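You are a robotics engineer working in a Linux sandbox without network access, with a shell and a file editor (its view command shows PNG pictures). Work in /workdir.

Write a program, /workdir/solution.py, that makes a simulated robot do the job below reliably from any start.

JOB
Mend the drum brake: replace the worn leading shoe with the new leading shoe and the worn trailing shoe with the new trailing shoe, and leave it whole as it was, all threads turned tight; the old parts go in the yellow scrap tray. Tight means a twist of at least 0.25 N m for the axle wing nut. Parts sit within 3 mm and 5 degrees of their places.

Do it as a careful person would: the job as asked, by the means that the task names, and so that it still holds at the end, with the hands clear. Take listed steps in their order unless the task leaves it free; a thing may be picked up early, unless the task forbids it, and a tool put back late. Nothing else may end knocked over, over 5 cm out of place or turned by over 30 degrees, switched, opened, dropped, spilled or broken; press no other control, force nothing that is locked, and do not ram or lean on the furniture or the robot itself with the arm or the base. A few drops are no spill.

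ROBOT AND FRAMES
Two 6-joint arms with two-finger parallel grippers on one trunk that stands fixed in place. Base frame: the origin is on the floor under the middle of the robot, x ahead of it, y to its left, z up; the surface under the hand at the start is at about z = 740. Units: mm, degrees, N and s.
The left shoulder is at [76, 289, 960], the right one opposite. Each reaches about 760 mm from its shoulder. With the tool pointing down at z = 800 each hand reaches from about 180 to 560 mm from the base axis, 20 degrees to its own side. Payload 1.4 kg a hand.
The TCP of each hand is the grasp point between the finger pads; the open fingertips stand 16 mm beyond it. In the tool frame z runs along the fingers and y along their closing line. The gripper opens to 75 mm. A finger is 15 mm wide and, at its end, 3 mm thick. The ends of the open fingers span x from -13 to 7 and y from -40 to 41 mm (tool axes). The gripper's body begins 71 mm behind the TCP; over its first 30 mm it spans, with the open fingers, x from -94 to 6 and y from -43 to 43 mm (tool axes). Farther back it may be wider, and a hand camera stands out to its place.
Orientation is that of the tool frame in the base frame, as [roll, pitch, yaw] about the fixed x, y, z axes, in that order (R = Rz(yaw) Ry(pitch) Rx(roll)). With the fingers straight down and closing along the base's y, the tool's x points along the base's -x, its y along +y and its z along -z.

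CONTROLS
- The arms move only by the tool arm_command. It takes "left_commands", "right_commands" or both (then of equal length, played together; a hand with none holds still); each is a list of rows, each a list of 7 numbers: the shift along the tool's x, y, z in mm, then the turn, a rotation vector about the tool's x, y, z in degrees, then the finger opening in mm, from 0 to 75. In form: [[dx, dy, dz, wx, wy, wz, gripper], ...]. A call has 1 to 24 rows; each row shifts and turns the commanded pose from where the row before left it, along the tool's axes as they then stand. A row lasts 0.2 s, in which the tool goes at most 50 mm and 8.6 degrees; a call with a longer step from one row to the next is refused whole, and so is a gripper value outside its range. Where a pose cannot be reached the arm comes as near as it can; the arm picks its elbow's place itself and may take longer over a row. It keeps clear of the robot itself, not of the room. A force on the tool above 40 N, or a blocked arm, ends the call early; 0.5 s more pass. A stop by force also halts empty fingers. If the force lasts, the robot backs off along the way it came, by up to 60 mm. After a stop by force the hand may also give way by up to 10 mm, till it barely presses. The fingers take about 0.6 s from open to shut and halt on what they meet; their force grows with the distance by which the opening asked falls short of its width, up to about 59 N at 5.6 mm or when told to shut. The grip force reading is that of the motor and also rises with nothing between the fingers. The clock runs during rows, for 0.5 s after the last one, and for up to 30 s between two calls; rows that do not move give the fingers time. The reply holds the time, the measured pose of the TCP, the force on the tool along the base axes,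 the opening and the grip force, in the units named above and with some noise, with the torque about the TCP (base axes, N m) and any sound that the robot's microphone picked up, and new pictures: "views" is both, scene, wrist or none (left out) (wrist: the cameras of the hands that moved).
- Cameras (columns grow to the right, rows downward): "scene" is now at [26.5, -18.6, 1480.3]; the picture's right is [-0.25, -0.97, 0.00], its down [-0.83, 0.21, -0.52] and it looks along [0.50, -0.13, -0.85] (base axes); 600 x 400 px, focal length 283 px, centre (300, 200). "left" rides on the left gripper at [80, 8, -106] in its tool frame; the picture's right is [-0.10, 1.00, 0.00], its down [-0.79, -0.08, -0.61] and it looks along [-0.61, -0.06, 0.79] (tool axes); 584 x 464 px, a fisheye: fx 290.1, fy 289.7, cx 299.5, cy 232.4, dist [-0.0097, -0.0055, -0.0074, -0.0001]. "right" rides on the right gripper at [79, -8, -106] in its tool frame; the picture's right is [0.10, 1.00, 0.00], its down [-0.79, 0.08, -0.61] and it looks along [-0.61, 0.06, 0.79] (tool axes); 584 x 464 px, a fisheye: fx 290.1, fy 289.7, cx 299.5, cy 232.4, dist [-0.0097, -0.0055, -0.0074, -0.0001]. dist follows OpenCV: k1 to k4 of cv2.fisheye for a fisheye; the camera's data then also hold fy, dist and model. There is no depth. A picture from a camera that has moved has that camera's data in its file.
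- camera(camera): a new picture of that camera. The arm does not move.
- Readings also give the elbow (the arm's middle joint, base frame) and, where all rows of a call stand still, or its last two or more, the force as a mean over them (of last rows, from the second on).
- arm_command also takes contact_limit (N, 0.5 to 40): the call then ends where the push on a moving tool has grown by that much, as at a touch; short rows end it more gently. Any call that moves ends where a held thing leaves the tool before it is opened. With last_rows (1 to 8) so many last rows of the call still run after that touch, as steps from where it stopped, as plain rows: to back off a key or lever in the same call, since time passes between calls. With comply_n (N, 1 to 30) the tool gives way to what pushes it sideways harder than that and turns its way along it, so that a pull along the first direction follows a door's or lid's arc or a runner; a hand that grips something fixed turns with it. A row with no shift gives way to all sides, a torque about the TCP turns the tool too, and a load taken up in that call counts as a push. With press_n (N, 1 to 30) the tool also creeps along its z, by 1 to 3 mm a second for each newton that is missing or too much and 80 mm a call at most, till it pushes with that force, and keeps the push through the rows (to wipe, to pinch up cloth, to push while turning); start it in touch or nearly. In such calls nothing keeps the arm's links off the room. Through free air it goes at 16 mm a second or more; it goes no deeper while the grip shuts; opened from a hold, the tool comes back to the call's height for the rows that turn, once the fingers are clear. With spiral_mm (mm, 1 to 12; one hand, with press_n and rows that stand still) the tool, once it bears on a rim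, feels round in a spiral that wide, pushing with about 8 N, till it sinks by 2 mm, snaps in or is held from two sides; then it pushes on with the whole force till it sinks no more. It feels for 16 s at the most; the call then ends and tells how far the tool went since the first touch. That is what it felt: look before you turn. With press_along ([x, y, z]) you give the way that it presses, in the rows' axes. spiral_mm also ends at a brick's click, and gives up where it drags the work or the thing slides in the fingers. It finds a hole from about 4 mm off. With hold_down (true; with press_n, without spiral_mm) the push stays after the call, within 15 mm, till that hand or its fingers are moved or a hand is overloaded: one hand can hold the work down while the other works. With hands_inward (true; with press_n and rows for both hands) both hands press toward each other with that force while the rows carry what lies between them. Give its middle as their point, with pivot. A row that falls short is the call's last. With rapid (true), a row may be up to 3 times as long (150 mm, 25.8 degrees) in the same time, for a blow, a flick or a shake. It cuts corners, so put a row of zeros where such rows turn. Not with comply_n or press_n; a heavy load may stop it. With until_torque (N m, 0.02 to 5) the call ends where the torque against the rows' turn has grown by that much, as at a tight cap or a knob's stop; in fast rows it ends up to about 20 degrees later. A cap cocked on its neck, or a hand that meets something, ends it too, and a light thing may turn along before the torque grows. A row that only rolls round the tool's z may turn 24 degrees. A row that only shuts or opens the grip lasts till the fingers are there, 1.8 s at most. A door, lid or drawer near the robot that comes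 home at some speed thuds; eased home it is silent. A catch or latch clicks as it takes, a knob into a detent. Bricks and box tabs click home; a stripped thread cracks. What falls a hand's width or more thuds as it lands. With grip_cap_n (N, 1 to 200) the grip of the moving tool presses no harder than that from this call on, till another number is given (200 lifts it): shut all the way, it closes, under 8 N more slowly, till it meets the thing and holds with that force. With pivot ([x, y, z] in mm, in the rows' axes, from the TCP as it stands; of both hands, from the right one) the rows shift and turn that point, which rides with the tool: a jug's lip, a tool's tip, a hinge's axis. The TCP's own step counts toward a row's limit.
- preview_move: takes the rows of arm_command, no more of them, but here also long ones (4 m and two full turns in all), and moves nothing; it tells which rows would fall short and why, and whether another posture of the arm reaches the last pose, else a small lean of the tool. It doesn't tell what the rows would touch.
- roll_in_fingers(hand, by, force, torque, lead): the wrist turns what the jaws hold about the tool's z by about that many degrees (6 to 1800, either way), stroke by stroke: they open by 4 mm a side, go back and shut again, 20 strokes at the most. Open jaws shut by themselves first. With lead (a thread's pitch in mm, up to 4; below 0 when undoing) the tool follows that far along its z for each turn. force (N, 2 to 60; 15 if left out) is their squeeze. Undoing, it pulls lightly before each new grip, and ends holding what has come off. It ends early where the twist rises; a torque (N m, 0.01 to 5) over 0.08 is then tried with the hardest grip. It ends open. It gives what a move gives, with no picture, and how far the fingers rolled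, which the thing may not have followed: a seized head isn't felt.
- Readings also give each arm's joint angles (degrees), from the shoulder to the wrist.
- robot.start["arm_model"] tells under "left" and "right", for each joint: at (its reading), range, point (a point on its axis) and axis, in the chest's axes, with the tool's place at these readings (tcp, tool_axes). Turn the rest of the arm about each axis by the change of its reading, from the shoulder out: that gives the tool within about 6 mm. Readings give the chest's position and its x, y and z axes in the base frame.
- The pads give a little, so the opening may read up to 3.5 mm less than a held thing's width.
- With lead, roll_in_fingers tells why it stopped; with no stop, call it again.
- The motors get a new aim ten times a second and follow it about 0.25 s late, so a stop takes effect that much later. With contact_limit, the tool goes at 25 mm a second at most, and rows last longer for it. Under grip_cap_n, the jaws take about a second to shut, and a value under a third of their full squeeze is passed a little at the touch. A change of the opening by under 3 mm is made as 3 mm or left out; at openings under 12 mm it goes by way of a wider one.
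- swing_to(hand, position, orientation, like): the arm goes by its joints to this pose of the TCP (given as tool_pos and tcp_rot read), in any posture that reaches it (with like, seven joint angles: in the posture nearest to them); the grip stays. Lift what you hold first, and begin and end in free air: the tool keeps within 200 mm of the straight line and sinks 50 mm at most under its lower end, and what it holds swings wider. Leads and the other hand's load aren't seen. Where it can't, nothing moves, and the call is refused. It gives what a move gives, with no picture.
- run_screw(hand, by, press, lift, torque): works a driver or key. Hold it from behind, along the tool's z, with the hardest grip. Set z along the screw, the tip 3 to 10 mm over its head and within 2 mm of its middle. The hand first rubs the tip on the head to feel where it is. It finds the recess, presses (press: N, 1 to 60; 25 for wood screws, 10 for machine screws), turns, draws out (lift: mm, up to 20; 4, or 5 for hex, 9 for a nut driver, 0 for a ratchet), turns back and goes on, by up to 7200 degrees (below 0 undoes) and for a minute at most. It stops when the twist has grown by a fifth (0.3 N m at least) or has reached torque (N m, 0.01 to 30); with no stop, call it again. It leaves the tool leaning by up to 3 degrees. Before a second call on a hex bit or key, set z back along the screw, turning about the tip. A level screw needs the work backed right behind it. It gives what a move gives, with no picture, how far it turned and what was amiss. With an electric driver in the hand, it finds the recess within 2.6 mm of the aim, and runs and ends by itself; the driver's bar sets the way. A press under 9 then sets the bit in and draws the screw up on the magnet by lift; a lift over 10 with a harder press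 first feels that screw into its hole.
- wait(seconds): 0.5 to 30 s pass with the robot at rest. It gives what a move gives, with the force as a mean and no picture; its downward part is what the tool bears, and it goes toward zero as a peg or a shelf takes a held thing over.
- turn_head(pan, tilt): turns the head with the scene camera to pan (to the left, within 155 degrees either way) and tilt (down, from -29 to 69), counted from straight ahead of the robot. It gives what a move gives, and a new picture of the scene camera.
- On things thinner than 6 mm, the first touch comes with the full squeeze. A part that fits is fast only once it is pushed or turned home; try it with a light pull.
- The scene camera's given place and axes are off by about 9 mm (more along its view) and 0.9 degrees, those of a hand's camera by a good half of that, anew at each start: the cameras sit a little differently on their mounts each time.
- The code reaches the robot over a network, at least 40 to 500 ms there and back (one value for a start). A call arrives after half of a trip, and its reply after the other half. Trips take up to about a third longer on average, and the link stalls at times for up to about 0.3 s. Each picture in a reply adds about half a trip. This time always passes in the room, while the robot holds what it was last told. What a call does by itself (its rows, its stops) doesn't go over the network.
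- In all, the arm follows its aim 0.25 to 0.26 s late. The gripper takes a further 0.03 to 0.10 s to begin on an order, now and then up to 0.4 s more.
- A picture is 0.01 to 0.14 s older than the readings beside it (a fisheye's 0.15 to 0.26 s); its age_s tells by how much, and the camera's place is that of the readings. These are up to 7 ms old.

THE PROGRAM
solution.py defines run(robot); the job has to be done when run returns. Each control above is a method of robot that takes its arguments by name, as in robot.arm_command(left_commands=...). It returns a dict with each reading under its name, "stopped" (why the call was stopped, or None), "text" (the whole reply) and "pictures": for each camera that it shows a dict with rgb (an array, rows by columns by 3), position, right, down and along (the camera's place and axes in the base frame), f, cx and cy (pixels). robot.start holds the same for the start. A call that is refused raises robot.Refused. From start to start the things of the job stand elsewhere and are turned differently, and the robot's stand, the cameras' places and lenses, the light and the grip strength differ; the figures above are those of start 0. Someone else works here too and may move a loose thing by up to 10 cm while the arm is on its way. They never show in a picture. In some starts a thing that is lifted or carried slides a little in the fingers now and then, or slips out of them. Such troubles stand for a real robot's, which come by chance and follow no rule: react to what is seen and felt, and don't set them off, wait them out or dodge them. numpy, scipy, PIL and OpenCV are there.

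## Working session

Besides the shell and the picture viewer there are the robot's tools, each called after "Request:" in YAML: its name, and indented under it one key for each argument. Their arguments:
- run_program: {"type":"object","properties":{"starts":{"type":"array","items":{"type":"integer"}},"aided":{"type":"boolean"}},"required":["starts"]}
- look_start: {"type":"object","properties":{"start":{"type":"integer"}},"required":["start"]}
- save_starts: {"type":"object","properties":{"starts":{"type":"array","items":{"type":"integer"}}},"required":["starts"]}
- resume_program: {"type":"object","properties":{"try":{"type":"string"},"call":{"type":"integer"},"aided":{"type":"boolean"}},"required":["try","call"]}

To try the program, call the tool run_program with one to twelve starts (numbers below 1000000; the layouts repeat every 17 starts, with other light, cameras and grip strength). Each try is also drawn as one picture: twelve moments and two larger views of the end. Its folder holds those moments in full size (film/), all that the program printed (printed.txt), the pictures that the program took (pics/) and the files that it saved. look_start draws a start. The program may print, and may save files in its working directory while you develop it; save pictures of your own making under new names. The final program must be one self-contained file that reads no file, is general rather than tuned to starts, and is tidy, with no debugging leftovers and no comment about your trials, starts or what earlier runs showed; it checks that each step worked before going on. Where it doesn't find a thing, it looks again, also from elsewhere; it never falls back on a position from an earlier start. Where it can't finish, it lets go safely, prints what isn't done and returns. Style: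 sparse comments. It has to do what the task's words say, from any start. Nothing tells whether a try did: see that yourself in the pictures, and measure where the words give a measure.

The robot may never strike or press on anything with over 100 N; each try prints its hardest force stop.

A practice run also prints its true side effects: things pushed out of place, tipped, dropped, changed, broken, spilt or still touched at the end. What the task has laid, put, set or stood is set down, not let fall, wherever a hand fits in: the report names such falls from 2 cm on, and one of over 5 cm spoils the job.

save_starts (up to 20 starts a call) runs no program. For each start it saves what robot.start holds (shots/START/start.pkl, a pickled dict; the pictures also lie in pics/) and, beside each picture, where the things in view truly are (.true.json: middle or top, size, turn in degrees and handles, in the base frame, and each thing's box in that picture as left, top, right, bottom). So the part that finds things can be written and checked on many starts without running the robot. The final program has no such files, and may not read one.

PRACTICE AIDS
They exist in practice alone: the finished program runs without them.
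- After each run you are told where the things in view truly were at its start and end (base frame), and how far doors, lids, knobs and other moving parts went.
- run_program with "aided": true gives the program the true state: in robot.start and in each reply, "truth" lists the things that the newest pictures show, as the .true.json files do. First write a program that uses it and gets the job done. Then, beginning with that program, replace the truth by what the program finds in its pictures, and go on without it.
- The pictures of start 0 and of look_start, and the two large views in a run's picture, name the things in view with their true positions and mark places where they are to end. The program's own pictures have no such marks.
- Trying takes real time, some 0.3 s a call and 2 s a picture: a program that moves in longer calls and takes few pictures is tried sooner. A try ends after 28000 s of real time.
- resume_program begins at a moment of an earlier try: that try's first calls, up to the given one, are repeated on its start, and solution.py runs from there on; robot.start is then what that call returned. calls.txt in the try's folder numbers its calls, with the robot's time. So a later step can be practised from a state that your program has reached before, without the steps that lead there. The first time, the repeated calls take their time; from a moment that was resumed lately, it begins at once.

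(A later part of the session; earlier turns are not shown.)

```bash
cd /workdir && sed -n 1,380p src/p5_task.py
```

```text
# ---------------------------------------------------------------- the job

TIGHT = 0.45  # N m


class Job:
    def __init__(self, robot):
        self.robot, self.belief = robot, Belief()
        self.left, self.right = self.hands = [Hand(robot, side, self.belief) for side in ('left', 'right')]
        self.near = self.active = self.left
        self.blocked, self.doubts = None, []

        thing = partial(Thing, self.belief)

        def shoe(side, new):
            name = '%s %s shoe' % ('new' if new else 'worn', 'trailing' if side > 0 else 'leading')
            rests = [pose([0, -26 * side, 8.8], rot(y=a)) for a in (0, 180)]
            rests += [pose([0, 0, z], rot(x=a * side)) for z, a in ((-1, 90), (51.8, -90))]
            holds = []
            for rim in (pose([*polar(47.9, a * side), 0], rot(z=(a - 90) * side)) for a in (90, 65, 115, 42, 138)):
                for face in (0, 180):
                    holds += pinches(rim @ pose(R=rot(y=face)) @ pose([0, 0, 10]), 7.3, range(-50, 51, 5))
                holds += pinches(rim @ pose(R=rot(x=90)), 17.3, range(0, 360, 10))
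            return thing(name, shoe_shape(side, new), 48, SHOE_Z, play=(1.3, 1.5, 2.5, 1.3), weight=0.8,
                         rests=rests, right=1 if new else 4, holds=holds, twin=pose(R=rot(z=4 * side) @ rot(y=180)))

        around = range(0, 360, 5)
        self.brake = thing('brake', None, 105)
        self.tray = thing('tray', tray_shape(), 125, period=180)
        self.board = thing('board', board_shape(), 210, period=90)
        self.nut = thing('nut', nut_shape(), 28, NUT_Z + THREAD, play=(2.5, 4, 9, 180), weight=0.4, slide=4,
                         rests=[pose(), *[pose([10, 0, 9.6], rot(y=-90) @ rot(z=90 + a)) for a in (0, -16, 16)],
                                pose([10, 0, 15.8], rot(y=-125) @ rot(z=90))],
                         holds=pinches(pose([0, 0, 18], rot(z=90)), 46.5, around) + pinches(pose([0, 0, 7]), 17.7, around, 3)
                         + pinches(pose([0, 0, 7], rot(x=90)), 13, (-20, 0, 20, 160, 180, 200), 3))
        self.nut.seat = pose([0, 0, NUT_Z])
        self.drum = thing('drum', drum_shape(), 64, DRUM_Z, play=(2, 1.8, 2.5, 180), weight=4.7, period=20,
                          holds=[hold for a in (0, 60, 120) for hold in pinches(pose([0, 0, 52], rot(z=a)), 53.5, range(-30, 41, 10))])
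        self.spring = thing('spring', spring_shape(), 38, SPRING_Z, play=(1.8, 1.8, 4.5, 4), squeeze=30, slide=3.5,
                            rests=[pose([0, 0, 6.6], rot(y=13)), pose([0, 0, 1.7], rot(x=180))], topple=70,
                            holds=pinches(pose([HOLE[0], 0, -4]), 63.8, around) + pinches(pose(), 45, around, 4)
                            + [hold for a in (-45, 0, 45) for hold in pinches(pose([*polar(21.5, a), 0], rot(z=a + 90)), 3, range(0, 360, 20), 4)])
        self.worn, self.new = ({side: shoe(side, new) for side in (-1, 1)} for new in (False, True))
        self.shoes = [*self.worn.values(), *self.new.values()]
        self.parts = [self.drum, self.spring, self.nut, *self.shoes]
        for part in (self.nut, self.drum, self.spring, *self.worn.values()):
            part.host = self.brake
        self.dress()

    def steps(self):
        steps = [('find the things', self.survey), ('take off the nut', self.remove_nut),
                 ('take off the drum', self.remove_drum), ('take out the spring', self.remove_spring)]
        for side in (-1, 1):
            steps += [('scrap the ' + self.worn[side].name, partial(self.scrap_shoe, side)),
                      ('fit the ' + self.new[side].name, partial(self.fit_shoe, side))]
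        return steps + [('refit the spring', self.fit_spring), ('refit the drum', self.fit_drum),
                        ('put on the nut', self.fit_nut), ('tighten the nut', self.tighten),
                        ('take the hands away', self.clear)]

    def attempt(self, step):
        why = None
        for _ in range(16):
            try:
                if why:
                    self.recover(self.active)
                return step()
            except Mishap as mishap:
                why = mishap
                note('MISHAP', why)
        raise Trouble(why)

    def recover(self, hand):
        """Empty the hand, look for a part that it has lost, and see that nothing in the brake has shifted."""
        part, picture = hand.held, hand.snap(1.5)
        if part and hand.width > 2:
            hand.inspect(picture)
            self.park(hand)
        elif part:
            part.put(hand.pose @ hand.in_hand, 30)
            hand.held, hand.load = None, 0.0
            hand.set_grip(hand.opening)
            if norm((part.pose - self.brake.pose)[:2, 3]) < 40:
                hand.travel(hand.viewpoint(apply(self.brake.pose, part.home[:3, 3]), 220))
                self.settle(hand, part)
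            else:
                self.find(hand, part)
        else:
            hand.set_grip(hand.opening)
        for part in self.parts:
            if part.host and not self.on_brake(self.drum):
                hand.travel(hand.viewpoint(part.middle, 200))
                self.settle(hand, part)

    def let_go(self):
        """Set down whatever is still held, and take the hands away."""
        hand = self.active
        for _ in range(3):
            with suppress(Trouble, Mishap, self.robot.Refused):
                if hand.held:
                    self.park(hand)
        with suppress(Mishap, self.robot.Refused):
            hand.held, hand.load = None, 0.0
            hand.set_grip(hand.opening)
            self.clear()

    def clear(self):
        for hand in self.hands:
            if hand.pose[2, 3] < 975 or hand.sign * hand.pose[1, 3] < 305:
                hand.withdraw()

    # ------------------------------------------------------------ looking

    def dress(self):
        """Give the brake the looks of what is mounted on it."""
        parts = [self.drum] if self.drum.host else [part for part in (self.spring, *self.shoes) if part.host]
        self.brake.shape = Shape(base_shape() if self.drum.host else plate_shape(),
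                                 *[part.shape.moved(part.seat) for part in parts])

    def axle(self, hand):
        shape = Shape()
        shape.cylinder((0, 0), 4, 50, AXLE_TOP)
        return [(shape, inv(hand.camera) @ self.brake.pose)]

    def on_brake(self, part):
        return norm((part.middle - self.brake.pose[:3, 3])[:2]) < 75 + part.radius / 2

    def litter(self):
        return [part for part in self.parts if part.stray and self.on_brake(part)]

    def check_hold(self, hand):
        hand.picture = hand.snap()
        if hand.held and not hand.inspect(hand.picture, self.axle(hand)):
            raise Mishap('the %s is not seen in the fingers' % hand.held.name)

    def look(self, hand, thing):
        """Take a picture and learn from it; tells whether the thing is about where it was expected."""
        self.check_hold(hand)
        hiding = self.litter() + [self.nut] * bool(self.nut.host)
        if thing in self.litter():
            hand.locate(self.brake, hand.picture, hiding)
            return hand.locate(thing, hand.picture)
        return hand.locate(thing.host or thing, hand.picture, hiding)

    def measure(self, hand, part, sigma, turns=(0,)):
        """A part's pose in the brake, from the last picture, or None."""
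        M = inv(hand.camera) @ self.brake.pose
        prior, others = M @ part.seat, hand.blockers(*self.litter()) + self.axle(hand)
        fit = best_fit(hand.picture, part.shape, prior, np.diag(np.square(sigma)), others, 8, variants(prior, turns))
        return inv(M) @ fit.pose if fit.support > 0.5 else None

    def settle(self, hand, part):
        """See how a part has come to rest in the brake, or else where it has gone."""
        part.host, part.seat, part.stray = self.brake, part.home, False
        self.dress()
        self.look(hand, self.brake)
        turns = range(-90, 90, 6) if part is self.nut else range(-12, 13, 3)
        seat = self.measure(hand, part, [2, 2, 4, 5, 5, max(turns)], turns)
        note('seat', seat)
        part.seat = part.home if seat is None else seat
        if seat is None or not part.seated:
            part.put(part.pose, 30)
        self.dress()
        if not part.host:
            self.find(hand, part)

    def grounded(self, hand, part, T):
        """A pose moved along the line of sight onto what lies under it; None where it cannot be."""
        sight = hand.camera[:3, 3] - part.shape.middle(T)
        tries = [shifted(T, d * sight) for d in np.linspace(-0.12, 0.12, 49)]
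        free = [P for P in tries if self.gap(part, apply(P, part.shape.points)) > -0.7]
        return T if len(free) == len(tries) else next(iter(free), None)

    def seek(self, hand, thing, areas):
        """Take a picture; the poses at which it may show a thing, and not one of its likes."""
        fresh = thing.origin is None
        half, step = (60, 12) if thing is self.brake else (thing.period / 2, 20)
        turns = np.arange(step / 2 - half, half, step) + (yaw_of(thing.pose) if thing not in self.parts else 0)
        hand.picture = hand.snap()
        found = search(hand.picture, hand.camera, thing, areas, turns, thing.rests[:1 if fresh else None], hand.blockers(),
                       thing in self.parts and not fresh)
        if thing not in self.parts:
            return found
        likes = [shoe.middle for shoe in self.shoes if thing in self.shoes and shoe is not thing and (shoe.host or shoe.origin is not None)]
        found = [self.grounded(hand, thing, T) for T in found if not fresh or tilt_of(T) < 30]
        return [T for T in found if T is not None and all(norm(thing.shape.middle(T) - other) > 24 for other in likes)]

    def confirm(self, hand, thing, T):
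        """Check a find, that of a part from close by, and learn from it."""
        if thing not in self.parts:
            thing.put(pose([*T[:2, 3], TABLE], rot(z=yaw_of(T))), 10)
            return hand.locate(thing, hand.picture)
        middle = thing.shape.middle(T)
        views = [hand.viewpoint(middle, 150 + 1.5 * thing.radius + more) for more in (0, 30, 60, 90)]
        for view in [view for view in views if self.fits(hand, thing, raised(view, -12))][:1]:
            hand.travel(view)
            hand.go(view, step=15)
            for T in self.seek(hand, thing, [(np.r_[middle[:2], thing.shape.bottom(T)], 15)])[:1]:
                thing.put(T, 10, 1.5, 4, 4)
                hand.belief.loosen(hand.index[6:9], [3, 3, 5])
                thing.stray = True
                return hand.locate(thing, hand.picture)
        return False

    def find(self, hand, thing, around=None):
        """Search for a thing from one viewpoint after another."""
        thing = thing.host or thing
        last = thing.pose if around is None else around
        centre, axle = np.r_[thing.shape.middle(last)[:2], TABLE], self.brake.pose[:3, 3]
        hand.grip = hand.grip if hand.held else 75
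        for shift in ((0, 0), (-80, 0), (0, 100), (0, -100), (80, 0), (-80, 150), (-80, -150)):
            point = centre + [*shift, 0]
            view = hand.viewpoint(point + [0, 0, 40 * (thing is self.brake)], 290)
            if hand.slack(view) < 0 or norm((point - hand.base)[:2]) < 230 or point[1] < min(centre[1], self.right.base[1]):
                continue
            hand.travel(view)
            levels = (45, 100) if around is None and thing in self.parts and norm(point - axle) < 140 else ()
            found = self.seek(hand, thing, [(point, 150)] + [(axle + [0, 0, z], 50) for z in levels])
            if any(self.confirm(hand, thing, T) for T in found[:2]):
                return
        thing.put(last, 30)
        if not (thing in self.worn.values() and self.in_tray(thing)):
            raise Trouble('the %s was not found' % thing.name)
        self.doubts.append('the %s was left over the tray but is not seen in it' % thing.name)

    def survey(self):
        self.clear()
        missing = [(self.brake, range(-75, 76, 15)), (self.tray, range(-90, 90, 10)), (self.board, range(-40, 50, 10))]
        for pan, tilt in ((0, 60), (20, 55), (-20, 55)):
            pic = Picture(self.robot.turn_head(pan=pan, tilt=tilt)['pictures']['scene'])
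            for thing, turns in missing:
                for T in search(pic, pic.place, thing, [(np.array([480, 0, TABLE]), 480)], turns, thing.rests)[:1]:
                    thing.put(pose([*T[:2, 3], TABLE], rot(z=yaw_of(T))), 10, turn=2)
            missing = [(thing, turns) for thing, turns in missing if thing.origin is None]
            if not missing:
                break
        else:
            raise Trouble('the %s was not found' % missing[0][0].name)
        self.near = min(self.hands, key=lambda hand: norm(self.brake.pose[:3, 3] - hand.base))
        for hand, thing in ((self.right, self.tray), (self.left, self.board)):
            pictures = [self.use(hand).picture]
            for target in (self.brake, thing):
                hand.travel(hand.viewpoint(apply(target.pose, [0, 0, 40]) - [60 * (target is self.board), 0, 0], 300))
                pictures.append(hand.snap())
                hand.calibrate(pictures)
                if not hand.locate(target, pictures[-1]) and target is not self.board:
                    self.find(hand, target)
        for side, shoe in self.new.items():
            self.find(self.left, shoe, shifted(self.board.pose, [-90, -30 - 26 * side, 0]))
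            shoe.spot = shoe.pose @ pose([0, 10 * side, 0]) @ inv(shoe.rests[0])
        for part in (self.drum, self.spring, self.nut):
            self.allot(self.near, part)

    def tray_spot(self, side):
        flip = 180 * (abs(self.azimuth(self.right, self.tray)) > 110)
        return self.tray.pose @ pose([0, 0, 4], rot(z=flip)) @ pose([0, 40 * side, 0])

    def room(self, hand, part, places):
        """How much space is left for a part, and for the hand at it, at these places on the table."""
        reach = norm(places - hand.base[:2])
        way = (places - hand.base[:2]) / reach[:, None]
        gaps = [reach - 230, 490 - reach, places[:, 0] - 30 * way[:, 0] - DECK[0, 0], places[:, 0] - 138 * way[:, 0] - DECK[1, 0]]
        if self.blocked is not None:
            gaps.append(norm(places - self.blocked[:2]) - 40)
        for thing, half in ((self.brake, (75, 80)), (self.tray, (80, 100)), (self.board, (150, 150))):
            local = apply(inv(thing.pose), np.c_[places, np.full(len(places), TABLE)])[:, :2]
            gaps.append(norm(np.maximum(abs(local) - half, 0)) - part.radius - 10)
        for other in self.parts:
            if other is not part and (other.spot is not None or not other.host):
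                at = other.spot[:2, 3] if other.host else other.middle[:2]
                for back in (0, 60, 120) if other is self.drum else (0,):
                    gaps.append(norm(places - way * back - at) - other.radius - part.radius - 10)
        return np.min(gaps, 0)

    def free_spots(self, hand, part):
        """Empty places on the table that face away from the shoulder, the best first."""
        grid = np.array(list(product(np.arange(205 + part.radius, 460, 10), hand.sign * np.arange(-130, 301, 10))))
        room, turn = self.room(hand, part, grid), -self.azimuth(hand, self.brake) * (part is self.drum)
        order = np.argsort(norm(grid - self.brake.pose[:2, 3]) / 100 - np.minimum(room, 25) + 15 * (hand.sign * grid[:, 1] < -60))
        return (pose([*grid[i], TABLE], rot(z=turn + bearing(grid[i] - hand.base[:2]))) for i in order if room[i] > 0)

    def allot(self, hand, part):
        """Give a part a new spot if it has none, or if something has come to lie there."""
        if part.spot is None or part not in self.shoes and self.room(hand, part, part.spot[None, :2, 3]) < -10:
            part.spot = next(self.free_spots(hand, part), None)
        if part.spot is None:
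            raise Trouble('there is no room for the ' + part.name)

    # ------------------------------------------------------------ handling

    def use(self, hand):
        if hand is not self.active:
            self.clear()
        self.active = hand
        return hand

    def azimuth(self, hand, thing):
        """The yaw, in a thing's own frame, at which the hand faces it."""
        return wrap(bearing(thing.pose[:3, 3] - hand.base) - yaw_of(thing.pose))

    def choose(self, hand, grasp, *places):
        """The least leaning form of a grasp with which the hand reaches all these poses of a part."""
        for lean in range(20, 46, 2):
            if min(hand.slack(T @ grasp(lean)) for T in places) > 7:
                return grasp(lean)
        raise Trouble('a place is out of reach')

    def gap(self, part, P):
        """How near some points come to the table and to the things other than a part."""
        things = [self.brake, self.tray, self.board] + [other for other in self.parts if not other.host and other.origin is not None]
        return min(P[:, 2].min() - TABLE, *(thing.shape.distance(apply(inv(thing.pose), P)) for thing in things if thing is not part))

    def fits(self, hand, part, T, opening=None, margin=0):
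        """Whether the open hand can take a pose at a part, at most brushing what lies under the fingers."""
        P = apply(raised(T, 3 + margin), hand_points(opening or hand.grip))
        return P[:, 2].min() > TABLE + margin and arm_slack(hand.base, T) > -9 and hand.slack(T) > 3 and self.gap(part, P) > margin

    def promising(self, hand, part, grasp, opening, margin):
        """Whether a grasp fits, and is not like one that has failed; the first gets a second chance."""
        T = part.pose @ grasp
        untried = all(norm(between(T, old) * [1, 1, 1, 0.4, 0.4, 0.4]) > 8 for old in part.tried[1:])
        return untried and self.fits(hand, part, T, opening, margin)

    def approach(self, hand, thing, goal, height):
        """Come down to some height over a goal that moves with a thing, watching that thing."""
        def descend(up):
            hand.go(*[hand.eased(T) for T in stages(hand.pose, raised(goal(), up), 20, 7.5)], within=2)

        if hand.slack(goal()) < 0:
            raise Trouble('the %s is out of reach' % thing.name)
        hand.travel(goal())
        if tilt_of(goal()) < 146 and thing in self.parts:
            descend(75)
        for count in range(4):
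            if not self.look(hand, thing):
                self.find(hand, thing)
                raise Mishap('the %s was not where it had been' % thing.name)
            if count and norm(between(hand.pose, raised(goal(), height))[:3]) < 5:
                return
            descend(height)

    def pick(self, hand, part, grasp, opening, width, lift):
        if not part.host and not self.promising(hand, part, grasp, opening, 3 * part.stray):
            self.rearrange(hand, part)
        self.take(hand, part, grasp, opening, width, lift)

    def take(self, hand, part, grasp, opening, width, lift):
        hand.grip = hand.opening = opening
        part.tried.append(part.pose @ grasp)
        self.approach(hand, part, lambda: part.pose @ grasp, 22)
        goal = part.pose @ grasp
        hand.go(shifted(goal, 9 * unit([0, 0, 1] - goal[2, 1] * goal[:3, 1])), within=1, step=4)
        hand.go(goal, step=1.5)
        if abs(hand.set_grip(0, part.squeeze) - width) > 2.5:
            hand.set_grip(opening)
            self.find(hand, part)
            raise Mishap('the grip on the %s is wrong' % part.name)
        self.lift(hand, part, lift)

    def check_grasp(self, hand, grasp):
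        part, tip = hand.held, pose([0, 0, 12])
        slide = between(grasp @ tip, inv(hand.in_hand) @ tip)
        note('slide', slide)
        if norm(slide[:3]) > part.slide or norm(slide[3:]) > 12:
            raise Mishap('the %s has slid in the fingers' % part.name)

    def lift(self, hand, part, height):
        hand.held, hand.in_hand, hand.load = part, inv(hand.pose) @ part.pose, part.weight
        part.put(part.pose, 10)
        part.stray = False
        self.dress()
        hand.go(raised(hand.pose, height), step=2 + height / 30)
        self.check_hold(hand)
        part.tried.clear()

    def release(self, hand, opening, away=(0, 0, 25)):
        hand.held, hand.load = None, 0.0
        hand.go(hand.pose)
        hand.set_grip(opening)
        hand.go(hand.eased(shifted(hand.pose, away)), step=4)
```

```bash
cd /workdir && sed -n 381,720p src/p5_task.py; cat dev/debug.py; cat /tmp/m.py; cat dev/n.sh
```

```text
    def lay(self, hand, place):
        """Set the held part down, and see how it lies."""
        part = hand.held
        tilt = min(tilt_of(place @ inv(rest)) for rest in part.rests)
        hand.go(*[hand.eased(T, 2) for T in stages(hand.pose, raised(place @ inv(hand.in_hand), 20), 20, 7.5)], within=3)
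        hand.inspect(hand.snap())
        hand.go(raised(place @ inv(hand.in_hand), -4), step=2, leeway=26)
        part.put(place, 4, 1, 2, 4)
        self.release(hand, hand.opening, *[-45 * hand.pose[:3, 2]] * int(tilt > 12))
        if tilt > 12 or not self.look(hand, part):
            self.find(hand, part)

    def placings(self, hand, part, grip, spot, T):
        """The turns about a spot at which a grip, a grasp with its opening, can hold a part in some attitude."""
        grasp, opening = grip
        if apply(spot @ T @ grasp, hand_points(opening))[:, 2].min() > spot[2, 3] - 3:
            for turn in sorted(range(-180, 180, 15), key=lambda a: abs(wrap(a, 180 if part is self.nut else 360))):
                place = spot @ pose(R=rot(z=turn)) @ T
                if self.fits(hand, part, place @ grasp, opening):
                    yield place

    def ways_down(self, hand, part, grips, spots, most):
        """Grips and places from which the part falls into a right rest, the most level first."""
        for spot, tilt, rest, grip in product(spots, range(0, most + 1, 4), part.rests[:part.right], grips):
            T = pose(R=rot(*tilt * unit(np.cross((rest @ grip[0])[:3, 2], [0, 0, -1])))) @ rest
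            if tilt:
                T = shifted(T, [*-part.shape.middle(T)[:2], 22 * (tilt > 45) - part.shape.bottom(T)])
            yield from ((grip, place) for place in self.placings(hand, part, grip, spot, T))

    def grips_on(self, part, place):
        """The pinches on a part that lies at a place, as deep as the surface under it lets them go."""
        grips = []
        for grasp, width in part.holds:
            T, opening = place @ grasp, min(width + 13, 75)
            up = max(0, part.shape.bottom(place) - 2 - apply(T, hand_points(opening))[:, 2].min())
            if up < 7 and abs(T[2, 1]) < 0.6:
                grips.append(((inv(place) @ raised(T, up), opening), width))
        return sorted(grips, key=lambda grip: (place @ grip[0][0])[2, 2])

    def plan(self, hand, part, grips, margin=0):
        """A grip and a place that leave the part lying right, or else so that a second move can."""
        self.allot(hand, part)
        spots = [part.spot, *islice(self.free_spots(hand, part), 0, 60, 8)]
        yield from self.ways_down(hand, part, grips, spots, part.topple - margin)
        stops = []
        for rest in part.rests[part.right:]:
            onward = [grip for grip, _ in self.grips_on(part, rest)
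                      if next(self.ways_down(hand, part, [grip], spots, part.topple - 4), None)]
            for spot, grip in product(spots, grips):
                for place in self.placings(hand, part, grip, spot, rest):
                    stops.append((grip, place))
                    if any(self.fits(hand, part, raised(place @ grasp, -1), opening + 4) for grasp, opening in onward):
                        yield grip, place
        yield from random.sample(stops, len(stops))

    def park(self, hand):
        part = hand.held
        try:
            for (grasp, _), place in self.plan(hand, part, [(inv(hand.in_hand), hand.opening)]):
                note('place', round(tilt_of(place)), part.shape.middle(place), round(180 - tilt_of(place @ grasp)), round(heading(place @ grasp)))
                hand.travel(place @ grasp)
                return self.lay(hand, place)
            raise Blocked('the %s cannot be laid down' % part.name)
        except Blocked:
            self.blocked, part.spot = part.spot[:3, 3], None
            raise

    def rearrange(self, hand, part):
        """Take a stray part however it can be reached, so that it is laid down anew."""
        grips = self.grips_on(part, part.pose)
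        for margin in (6, 3, 0, -1.5):
            good = [grip for grip, _ in grips if self.promising(hand, part, *grip, margin)]
            if good:
                break
        for chosen, _ in self.plan(hand, part, good, 4) if good else ():
            note('stray', len(good), margin, round(tilt_of(part.pose)), round(180 - tilt_of(part.pose @ chosen[0])), round(heading(part.pose @ chosen[0])), chosen[1], 'to', round(tilt_of(_)))
            self.take(hand, part, *chosen, next(width for grip, width in grips if grip is chosen), 28)
            raise Mishap('the %s did not lie right' % part.name)
        raise Trouble('the %s cannot be picked up' % part.name)

    def put_aside(self, hand, part):
        if hand.held:
            self.park(hand)
        if part.stray and self.room(hand, part, part.middle[None, :2]) < -15:
            self.rearrange(hand, part)

    def insert(self, hand, grasp, home, point, entry, sink, push):
        """Feel the held part into its home; at a point of it, it meets its mate some way above that."""
        def aim(height, offset=(0, 0)):
            return self.brake.pose @ shifted(home, [*offset, height]) @ inv(hand.in_hand)

        def sunk():
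            T = inv(self.brake.pose @ home) @ hand.pose @ hand.in_hand
            note('height', apply(T, point) - point, tilt_of(T))
            return apply(T, point)[2] - point[2] < entry - sink and tilt_of(T) < 12

        down = (0, 0, -push)
        self.check_grasp(hand, grasp)
        self.approach(hand, self.brake, lambda: aim(0), entry + 14)
        self.check_grasp(hand, grasp)
        hand.go(aim(entry + 4), within=1, step=3)
        self.look(hand, self.brake)
        hand.go(aim(entry + 2.5), within=0.8, step=3)
        hand.go(aim(entry - 1.5), step=0.7)
        hand.go(aim(entry - 1.5), push=down)
        for k in np.arange(84).reshape(4, -1):
            if sunk():
                break
            hand.go(*[aim(entry - 1.5, offset) for offset in polar(1.5 + k / 16, 52 * k)], push=down)
        if sunk():
            hand.go(aim(0), step=2.5)
            hand.load = 0.0
            hand.go(aim(0), push=down)
            self.look(hand, self.brake)
        if not sunk():
            hand.load = hand.held.weight
            raise Mishap('the %s does not go in' % hand.held.name)

    def leave(self, hand, opening):
        """Let go of the held part in the brake, and see that it is seated."""
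        part = hand.held
        self.release(hand, opening)
        self.settle(hand, part)
        if not part.seated:
            raise Mishap('the %s is not seated' % part.name)

    # ------------------------------------------------------------ the nut

    def nut_grasp(self, yaw, lean):
        return pinch([0, 0, 5], yaw, lean, 4.6)

    def read_nut(self, hand):
        """Measure the turn and the height of the nut on its axle."""
        if not self.look(hand, self.brake):
            raise Mishap('the brake has moved')
        T = self.measure(hand, self.nut, [0.4, 0.4, 2, 1, 1, 90], range(-90, 90, 6))
        if T is None:
            raise Mishap('the nut is not seen')
        self.nut.seat = pose([0, 0, T[2, 3]], rot(z=yaw_of(T)))

    def face_nut(self, hand):
        """Bring the open fingers down round the nut; returns the lean that the strokes need."""
        centre = self.brake.pose @ pose([0, 0, NUT_Z + THREAD], rot(z=self.azimuth(hand, self.brake)))
        grasp = self.choose(hand, partial(self.nut_grasp, 0), *[centre @ pose(R=rot(z=a)) for a in (-50, 50)])
        hand.grip = hand.opening = 70
        self.approach(hand, self.brake, lambda: pose(self.nut.pose[:3, 3], centre[:3, :3]) @ grasp, 25)
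        self.read_nut(hand)
        return 180 - tilt_of(grasp)

    def arc(self, hand, lean, end):
        """Poses of the hand round the nut, from its present heading to another."""
        yaws = np.linspace(heading(hand.pose), end, 2 + int(abs(heading(hand.pose) - end) / 14))[1:]
        return [hand.eased(pose(self.nut.pose[:3, 3]) @ self.nut_grasp(yaw, lean), 3) for yaw in yaws]

    def grip_nut(self, hand, lean, least):
        """Take the nut by its hub or by the tips of its wings, at the first heading from the least on."""
        wing = yaw_of(self.nut.pose)
        start = least + (wing - least) % 90
        by_hub = abs(wrap(start - wing, 180)) < 45
        hand.go(*self.arc(hand, lean, start), step=4, turn=16, within=2.2, rapid=True)
        if abs(hand.set_grip(0, 200) - (17.7 if by_hub else 46.5)) > 3:
            raise Mishap('the grip on the nut is wrong')
        return by_hub

    def turn_nut(self, hand, lean, end, **options):
        before = heading(hand.pose)
        stopped = hand.follow(self.arc(hand, lean, end), **options)
        turn = heading(hand.pose) - before
        self.nut.seat = self.nut.seat @ pose([0, 0, turn * PITCH / 360], rot(z=turn))
        note('turn', round(before), round(turn), hand.width, hand.twist, stopped, self.nut.seat[2, 3])
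        return stopped

    def unscrew(self, hand):
        lean, middle = self.face_nut(hand), bearing(self.brake.pose[:3, 3] - hand.base)
        for count in range(45):
            by_hub = self.grip_nut(hand, lean, middle - 55)
            self.turn_nut(hand, lean, middle + 46)
            if by_hub and self.nut.seat[2, 3] > NUT_Z + THREAD - 0.7:
                low = hand.pose
                hand.go(hand.eased(raised(low, 12), 2), step=2)
                rise = (hand.pose - low)[2, 3]
                note('pull', rise)
                if rise > 4:
                    self.nut.seat, hand.opening = raised(self.nut.seat, rise), 45
                    return self.lift(hand, self.nut, 12)
                hand.go(low, step=3)
            hand.set_grip(70)
            if count < 2 or count % 3 == 1:
                self.read_nut(hand)
        raise Trouble('the nut does not come off')

    def remove_nut(self):
        hand = self.use(self.near)
        if self.nut.host:
            self.unscrew(hand)
        self.put_aside(hand, self.nut)

    def fit_nut(self):
        hand, nut = self.use(self.near), self.nut
        if nut.seated:
            return
        yaw = 180 * (abs(self.azimuth(hand, nut)) > 90)
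        nut.home = pose([0, 0, NUT_Z + THREAD], rot(z=self.azimuth(hand, self.brake) + 30 - yaw))
        grasp = self.choose(hand, partial(self.nut_grasp, yaw), self.brake.pose @ raised(nut.home, 25))
        self.pick(hand, nut, grasp, 45, 17.7, 20)
        self.insert(hand, grasp, nut.home @ pose([*polar(1.3, yaw), 0]), [0, 0, 0], 9.3, 3.5, 2.5)
        self.leave(hand, 70)

    def wring(self, hand, lean, limit, twist):
        """Turn on in small steps; tells whether the twist was reached with the grip intact."""
        width = hand.width
        for _ in range(20):
            if heading(hand.pose) < limit:
                break
            self.turn_nut(hand, lean, heading(hand.pose) - 6, turn=2)
            if hand.width < width - 2:
                break
            if hand.twist > twist:
                return True
        return False

    def tighten(self):
        """Under load the hub slips until the edges of the fingers meet the wings, so no stroke is short."""
        hand, idle = self.use(self.near), [0.1]
        lean, middle = self.face_nut(hand), bearing(self.brake.pose[:3, 3] - hand.base)
        for count in range(45):
            self.grip_nut(hand, lean, middle - 20)
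            met = self.turn_nut(hand, lean, min(middle - 46, heading(hand.pose) - 50), turn=5, until_torque=0.2)
            idle.append(hand.twist)
            tight = met and self.wring(hand, lean, middle - 68, np.median(idle) + TIGHT)
            hand.set_grip(70)
            if met or count % 3 == 2 or self.nut.seat[2, 3] < NUT_Z + 1.2:
                self.read_nut(hand)
            if tight and self.nut.seat[2, 3] < NUT_Z + 2:
                return
            if tight:
                raise Trouble('the nut is stuck above its seat')
        raise Trouble('the nut does not come tight')

    # ------------------------------------------------------------ the drum

    def pick_drum(self, hand):
        yaw = self.azimuth(hand, self.brake)
        grasp = self.choose(hand, lambda lean: pinch([0, 0, 43], yaw, lean, 4.6), self.brake.pose @ raised(self.drum.home, 85))
        self.pick(hand, self.drum, grasp, 75, 53.5, 85 if self.drum.host else 20)
        return grasp

    def remove_drum(self):
        hand = self.use(self.near)
        if self.drum.host:
            self.pick_drum(hand)
        self.put_aside(hand, self.drum)

    def fit_drum(self):
        if not self.drum.seated:
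            self.remove_drum()
            self.fit_spring()
            hand = self.use(self.near)
            self.insert(hand, self.pick_drum(hand), self.drum.home, [0, 0, 11], 68, 4, 3)
            self.leave(hand, 75)

    # ------------------------------------------------------------ the spring

    def remove_spring(self):
        hand = self.use(self.near)
        if self.spring.host:
            grasp = self.choose(hand, lambda lean: pinch([0, 0, -4.2], 0, lean, 1), raised(self.spring.pose, 25))
            self.pick(hand, self.spring, grasp, 56, 45, 22)
        self.put_aside(hand, self.spring)

    def fit_spring(self):
        for side in self.new:
            self.fit_shoe(side)
        hand, spring = self.use(self.near), self.spring
        if spring.seated:
            return
        grasp = self.choose(hand, lambda lean: pinch([HOLE[0], 0, -2.8], 0, lean, 4), self.brake.pose @ raised(spring.home, 25))
        self.pick(hand, spring, grasp, 75, 63.8, 20)
        self.insert(hand, grasp, shifted(spring.home, [-1.6, 0, 0]), [HOLE[0], 0, 0], 9.4, 2.4, 1.5)
        self.leave(hand, 69)

    # ------------------------------------------------------------ the shoes

    def pick_shoe(self, hand, shoe, side):
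        yaw = 0.7 * self.azimuth(hand, self.brake)
        grasp = self.choose(hand, lambda lean: pinch([*polar(47.9, yaw + 90 * side), 1.5], yaw, lean, 5.5),
                            self.brake.pose @ raised(shoe.home, 28))
        self.pick(hand, shoe, grasp, 21, 7.3, 28)
        return grasp

    def in_tray(self, shoe):
        return not shoe.host and (abs(apply(inv(self.tray.pose), shoe.middle)[:2]) < (55, 75)).all()

    def scrap_shoe(self, side):
        hand, shoe = self.use(self.right), self.worn[side]

        def place():
            return self.tray_spot(side) @ shoe.rests[0]

        shoe.spot = self.tray_spot(side)
        if not self.in_tray(shoe):
            self.check_grasp(hand, self.pick_shoe(hand, shoe, side))
            self.approach(hand, self.tray, lambda: place() @ inv(hand.in_hand), 70)
            self.lay(hand, place())
        if not self.in_tray(shoe):
            raise Mishap('the %s is not in the tray' % shoe.name)

    def fit_shoe(self, side):
        shoe, eye = self.new[side], np.r_[EYE * [1, side], 0]
        if not shoe.seated:
            self.remove_spring()
            hand = self.use(self.left)
            self.insert(hand, self.pick_shoe(hand, shoe, side), turned(shoe.home, rot(z=-2 * side), eye), eye, 19, 3.5, 2.5)
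            hand.go(self.brake.pose @ turned(shoe.home, rot(z=1.5 * side), eye) @ inv(hand.in_hand), turn=0.6)
            self.leave(hand, 21)


def run(robot):
    job = Job(robot)
    steps = job.steps()
    for i, (_, step) in enumerate(steps):
        try:
            job.attempt(step)
        except (Trouble, robot.Refused) as why:
            job.let_go()
            print('Stopped: %s. Not done: %s.' % (why, '; '.join(name for name, _ in steps[i:])))
            return
    print('; '.join(['Both shoes are changed, and the nut is tight', *job.doubts]) + '.')


# ================================================================ development hooks
import pickle, time, os, traceback
np.set_printoptions(precision=1, suppress=True, linewidth=200)
_n = [0]
_last = {}
CALLS = [0]
ROBOT = [None]
import builtins
QUIET = [False]


def print(*a, **kw):
    line = ' '.join(map(str, a))
    if QUIET[0]:
        with open('notes.txt', 'a') as f:
            f.write(line + '\n')
    if not QUIET[0] or any(w in line for w in ('FAILED', 'Stopped', 'Both shoes', 'Traceback')):
        builtins.print(line, **kw)


def note(*args):
    if isinstance(args[0], Fit):
        return _last.update(fit=args[0])
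    print('   ', *[round(float(a), 2) if isinstance(a, float) else between(np.eye(4), a) if getattr(a, "shape", 0) == (4, 4) else a for a in args], '@%d' % CALLS[0])


def overlay(pic, shape, M, others=(), tag=''):
    P, kind, uv, n = pic.edges(shape, M, others)
    lo, hi = (uv.min(0), uv.max(0)) if len(P) else (np.zeros(2), np.array([584, 464]))
    size = max(120, (hi - lo).max() + 50)
    sc = 560 / size
    o = (lo + hi) / 2 - size / 2
    im = cv2.warpAffine(pic.rgb, np.array([[sc, 0, -o[0] * sc], [0, sc, -o[1] * sc]]), (560, 560), flags=cv2.INTER_CUBIC)
    im = np.clip(im * (200 / max(np.percentile(im, 97), 60)), 0, 255).astype(np.uint8)
    if len(P):
        off, st = pic.match(kind, uv, n, 2)
        for p, g in zip(uv, (st > 1.8) & (abs(off) < 0.9)):
            cv2.circle(im, tuple(np.round((p - o) * sc * 16).astype(int)), 15, (0, 255, 0) if g else (255, 0, 0), -1, cv2.LINE_AA, 4)
    im = np.ascontiguousarray(im[::-1, ::-1, ::-1])
    cv2.putText(im, tag, (4, 30), 0, 0.45, (0, 255, 255), 1)
    return im


_best = best_fit


def best_fit(pic, shape, prior, spread, others=(), *a, **kw):
    fit = _best(pic, shape, prior, spread, others, *a, **kw)
    _last.update(fit=fit, pic=pic, shape=shape, prior=prior, spread=spread, others=others)
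    return fit


def _report(kind, hand, name, T=None):
    fit = _last['fit']
    _n[0] += 1
    tag = '%d %s %s %s sup %.2f sh %.2f d %s' % (_n[0], hand.side[0], kind, name, fit.support, fit.share, between(_last['prior'], fit.pose))
    print('  ', tag, *(() if T is None else ('at', T[:3, 3] - [0, 0, TABLE], rotvec(T[:3, :3]))), '@%d' % CALLS[0])
    cv2.imwrite('ov%03d.jpg' % _n[0], overlay(_last['pic'], _last['shape'], fit.pose, _last['others'], tag))


def _wrap(cls, name, after):
    f = getattr(cls, name)

    def g(*a, **kw):
        r = f(*a, **kw)
        after(r, *a)
        return r
    setattr(cls, name, g)


_wrap(Hand, 'locate', lambda r, h, thing, *a: _report('see' if r else 'MISS', h, thing.name, thing.pose))
_wrap(Hand, 'inspect', lambda r, h, *a: _report('held' if r else 'NOTHELD', h, h.held.name, h.pose @ h.in_hand))
_wrap(Job, 'measure', lambda r, job, h, part, *a: _report('meas', h, part.name))
_wrap(Hand, 'calibrate', lambda r, h, *a: note('cal', h.side, r, h.mount[:3, 3]))
_wrap(Job, 'choose', lambda r, *a: note('lean', round(180 - tilt_of(r))))
_wrap(Job, 'lift', lambda r, job, h, *a: note('width', h.width))
_search = search


def search(pic, camera, thing, *a, **kw):
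    t = time.time()
    T = _search(pic, camera, thing, *a, **kw)
    note('search', thing.name, T[0] if T else 'NONE', '%.0fs' % (time.time() - t))
    return T


class Spy:
    def __init__(self, robot):
        self._r = robot
        self.truth = {t['name']: t for t in robot.start.get('truth', [])}
        self.start, self.t = robot.start, 0

    def __getattr__(self, name):
        f = getattr(self._r, name)
        if name == 'Refused':
            return f

        def call(**kw):
            rep = f(**kw)
            CALLS[0] += 1
            self.t = rep.get('t', self.t)
            pickle.dump((CALLS[0], name, kw, {k: v for k, v in rep.items() if k != 'pictures'}), open('log.pkl', 'ab'))
            self.truth.update({t['name']: t for t in rep.get('truth', [])})
            self.last = rep
            extra = {k: v for k, v in rep.items() if v is not None and not k.startswith(('left_', 'right_', 'chest', 'head', 'stopped in')) and k not in ('text', 't', 'truth', 'pictures', 'taken', 'stops so far') and 'joints allow' not in k}
            if extra:
                print('  !! call', CALLS[0], name, extra)
            return rep
        return call


def tr(*names):
    for k, t in ROBOT[0].truth.items():
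        if any(n in k for n in names) and 'centre' in t:
            print('    truth', t['name'], t['centre'], 'yaw', t['yaw'], 'tilt', t['tilt'], t['foot_top_z'])


def objects(job):
    return [job, job.belief, *job.hands, job.brake, job.tray, job.board, job.nut, job.drum, job.spring, *job.shoes]


def save(job, k, tag='st'):
    obs = objects(job)

    class P(pickle.Pickler):
        def persistent_id(self, o):
            return next((i for i, x in enumerate(obs) if x is o), None)
    skip = ('robot', 'shape', 'twin', 'picture', 'reply', 'rests', 'radius', 'weight', 'play', 'period', 'holds', 'slide', 'squeeze', 'topple', 'right') 
    with open('%s%02d_%d.pkl' % (tag, k, CALLS[0]), 'wb') as f:
        P(f).dump([{a: v for a, v in o.__dict__.items() if a not in skip or o is job and a == 'right'} for o in obs])


def upgrade(job):
    """Bring a state saved by an older version up to date."""
    for p in job.parts:
        p.__dict__.setdefault('tried', [])
    if isinstance(job.blocked, list):
        job.blocked = None
        for side in (-1, 1):
            job.new[side].spot = job.new[side].spot @ pose([0, 26 * side, 0])


def begin(robot):
    """Returns the job and the first step to do."""
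    robot = ROBOT[0] = Spy(robot)
    QUIET[0] = True
    if robot.start['t'] < 1:
        return Job(robot), 0
    path = open('/workdir/dev/resume.txt').read().strip()
    robot.start = pickle.load(open('/workdir/shots/0/start.pkl', 'rb'))
    job = Job(robot)
    obs = objects(job)

    class U(pickle.Unpickler):
        def persistent_load(self, i):
            return obs[i]
    for o, d in zip(obs, U(open(path, 'rb')).load()):
        o.__dict__.update(d)
    upgrade(job)
    job.dress()
    k, CALLS[0] = map(int, path.split('/')[-1][2:-4].split('_'))
    rep = robot.wait(seconds=0.5)
    for h in job.hands:
        h.note(rep)
    if '/mi' in path:
        STEP[0] = k
        try:
            job.recover(job.active)
        except Mishap as e:
            print('MISHAP in first recovery', e)
    return job, k


STEP = [0]
_recover0 = Job.recover


def _recover(self, hand):
    save(self, STEP[0], 'mi')
    return _recover0(self, hand)


Job.recover = _recover


def play(job, first, last=99):
    for k, (name, step) in list(enumerate(job.steps()))[first:last]:
        print('STEP', k, name, '@%d' % CALLS[0], 't %.0f' % ROBOT[0].t)
        try:
            STEP[0] = k
            job.attempt(step)
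        except (Trouble, Mishap) as e:
            print('FAILED', k, name, repr(e), '@%d' % CALLS[0])
            job.let_go()
            return False
        except Exception:
            print(traceback.format_exc())
            return False
        save(job, k + 1)
    return True
exec(open('/workdir/dev/rp.py').read())
import resource
job=restore('033_start311',1)
rss=lambda: resource.getrusage(0).ru_maxrss//1024
print('start',rss())
rp=ROBOT[0]
for c in [c for c in rp.files if c>30][:25]:
    pic=Picture(loadpic(rp.files[c])); h=job.left; h.note(rp.L[c-1][3])
    best_fit(pic,job.brake.shape,inv(h.camera)@job.brake.pose,np.eye(6),(),10,[inv(h.camera)@job.brake.pose]); print(rss(),end=' ')
#!/bin/bash
# n.sh run from to : the notes between two calls, compact
awk -v a=$2 -v b=${3:-99999} '{ if (match($0,/@[0-9]+/)) c=substr($0,RSTART+1,RLENGTH-1)+0; if (c>=a && c<=b) print }' /workdir/runs/$1/notes.txt | sed "s/array//g; s/np.float64//g; s/np.int64//g; s/arm_command {'stopped': 'stopped in//; s/; the commanded pose.*//; s/  */ /g; s/\[ /[/g; s/(\[/[/g; s/\])/]/g; s/\.,/,/g; s/ sh [0-9.]*//" | grep -v "^ turn \|^ lean\|^ width\|^ search" | cut -c1-${W:-200}
```

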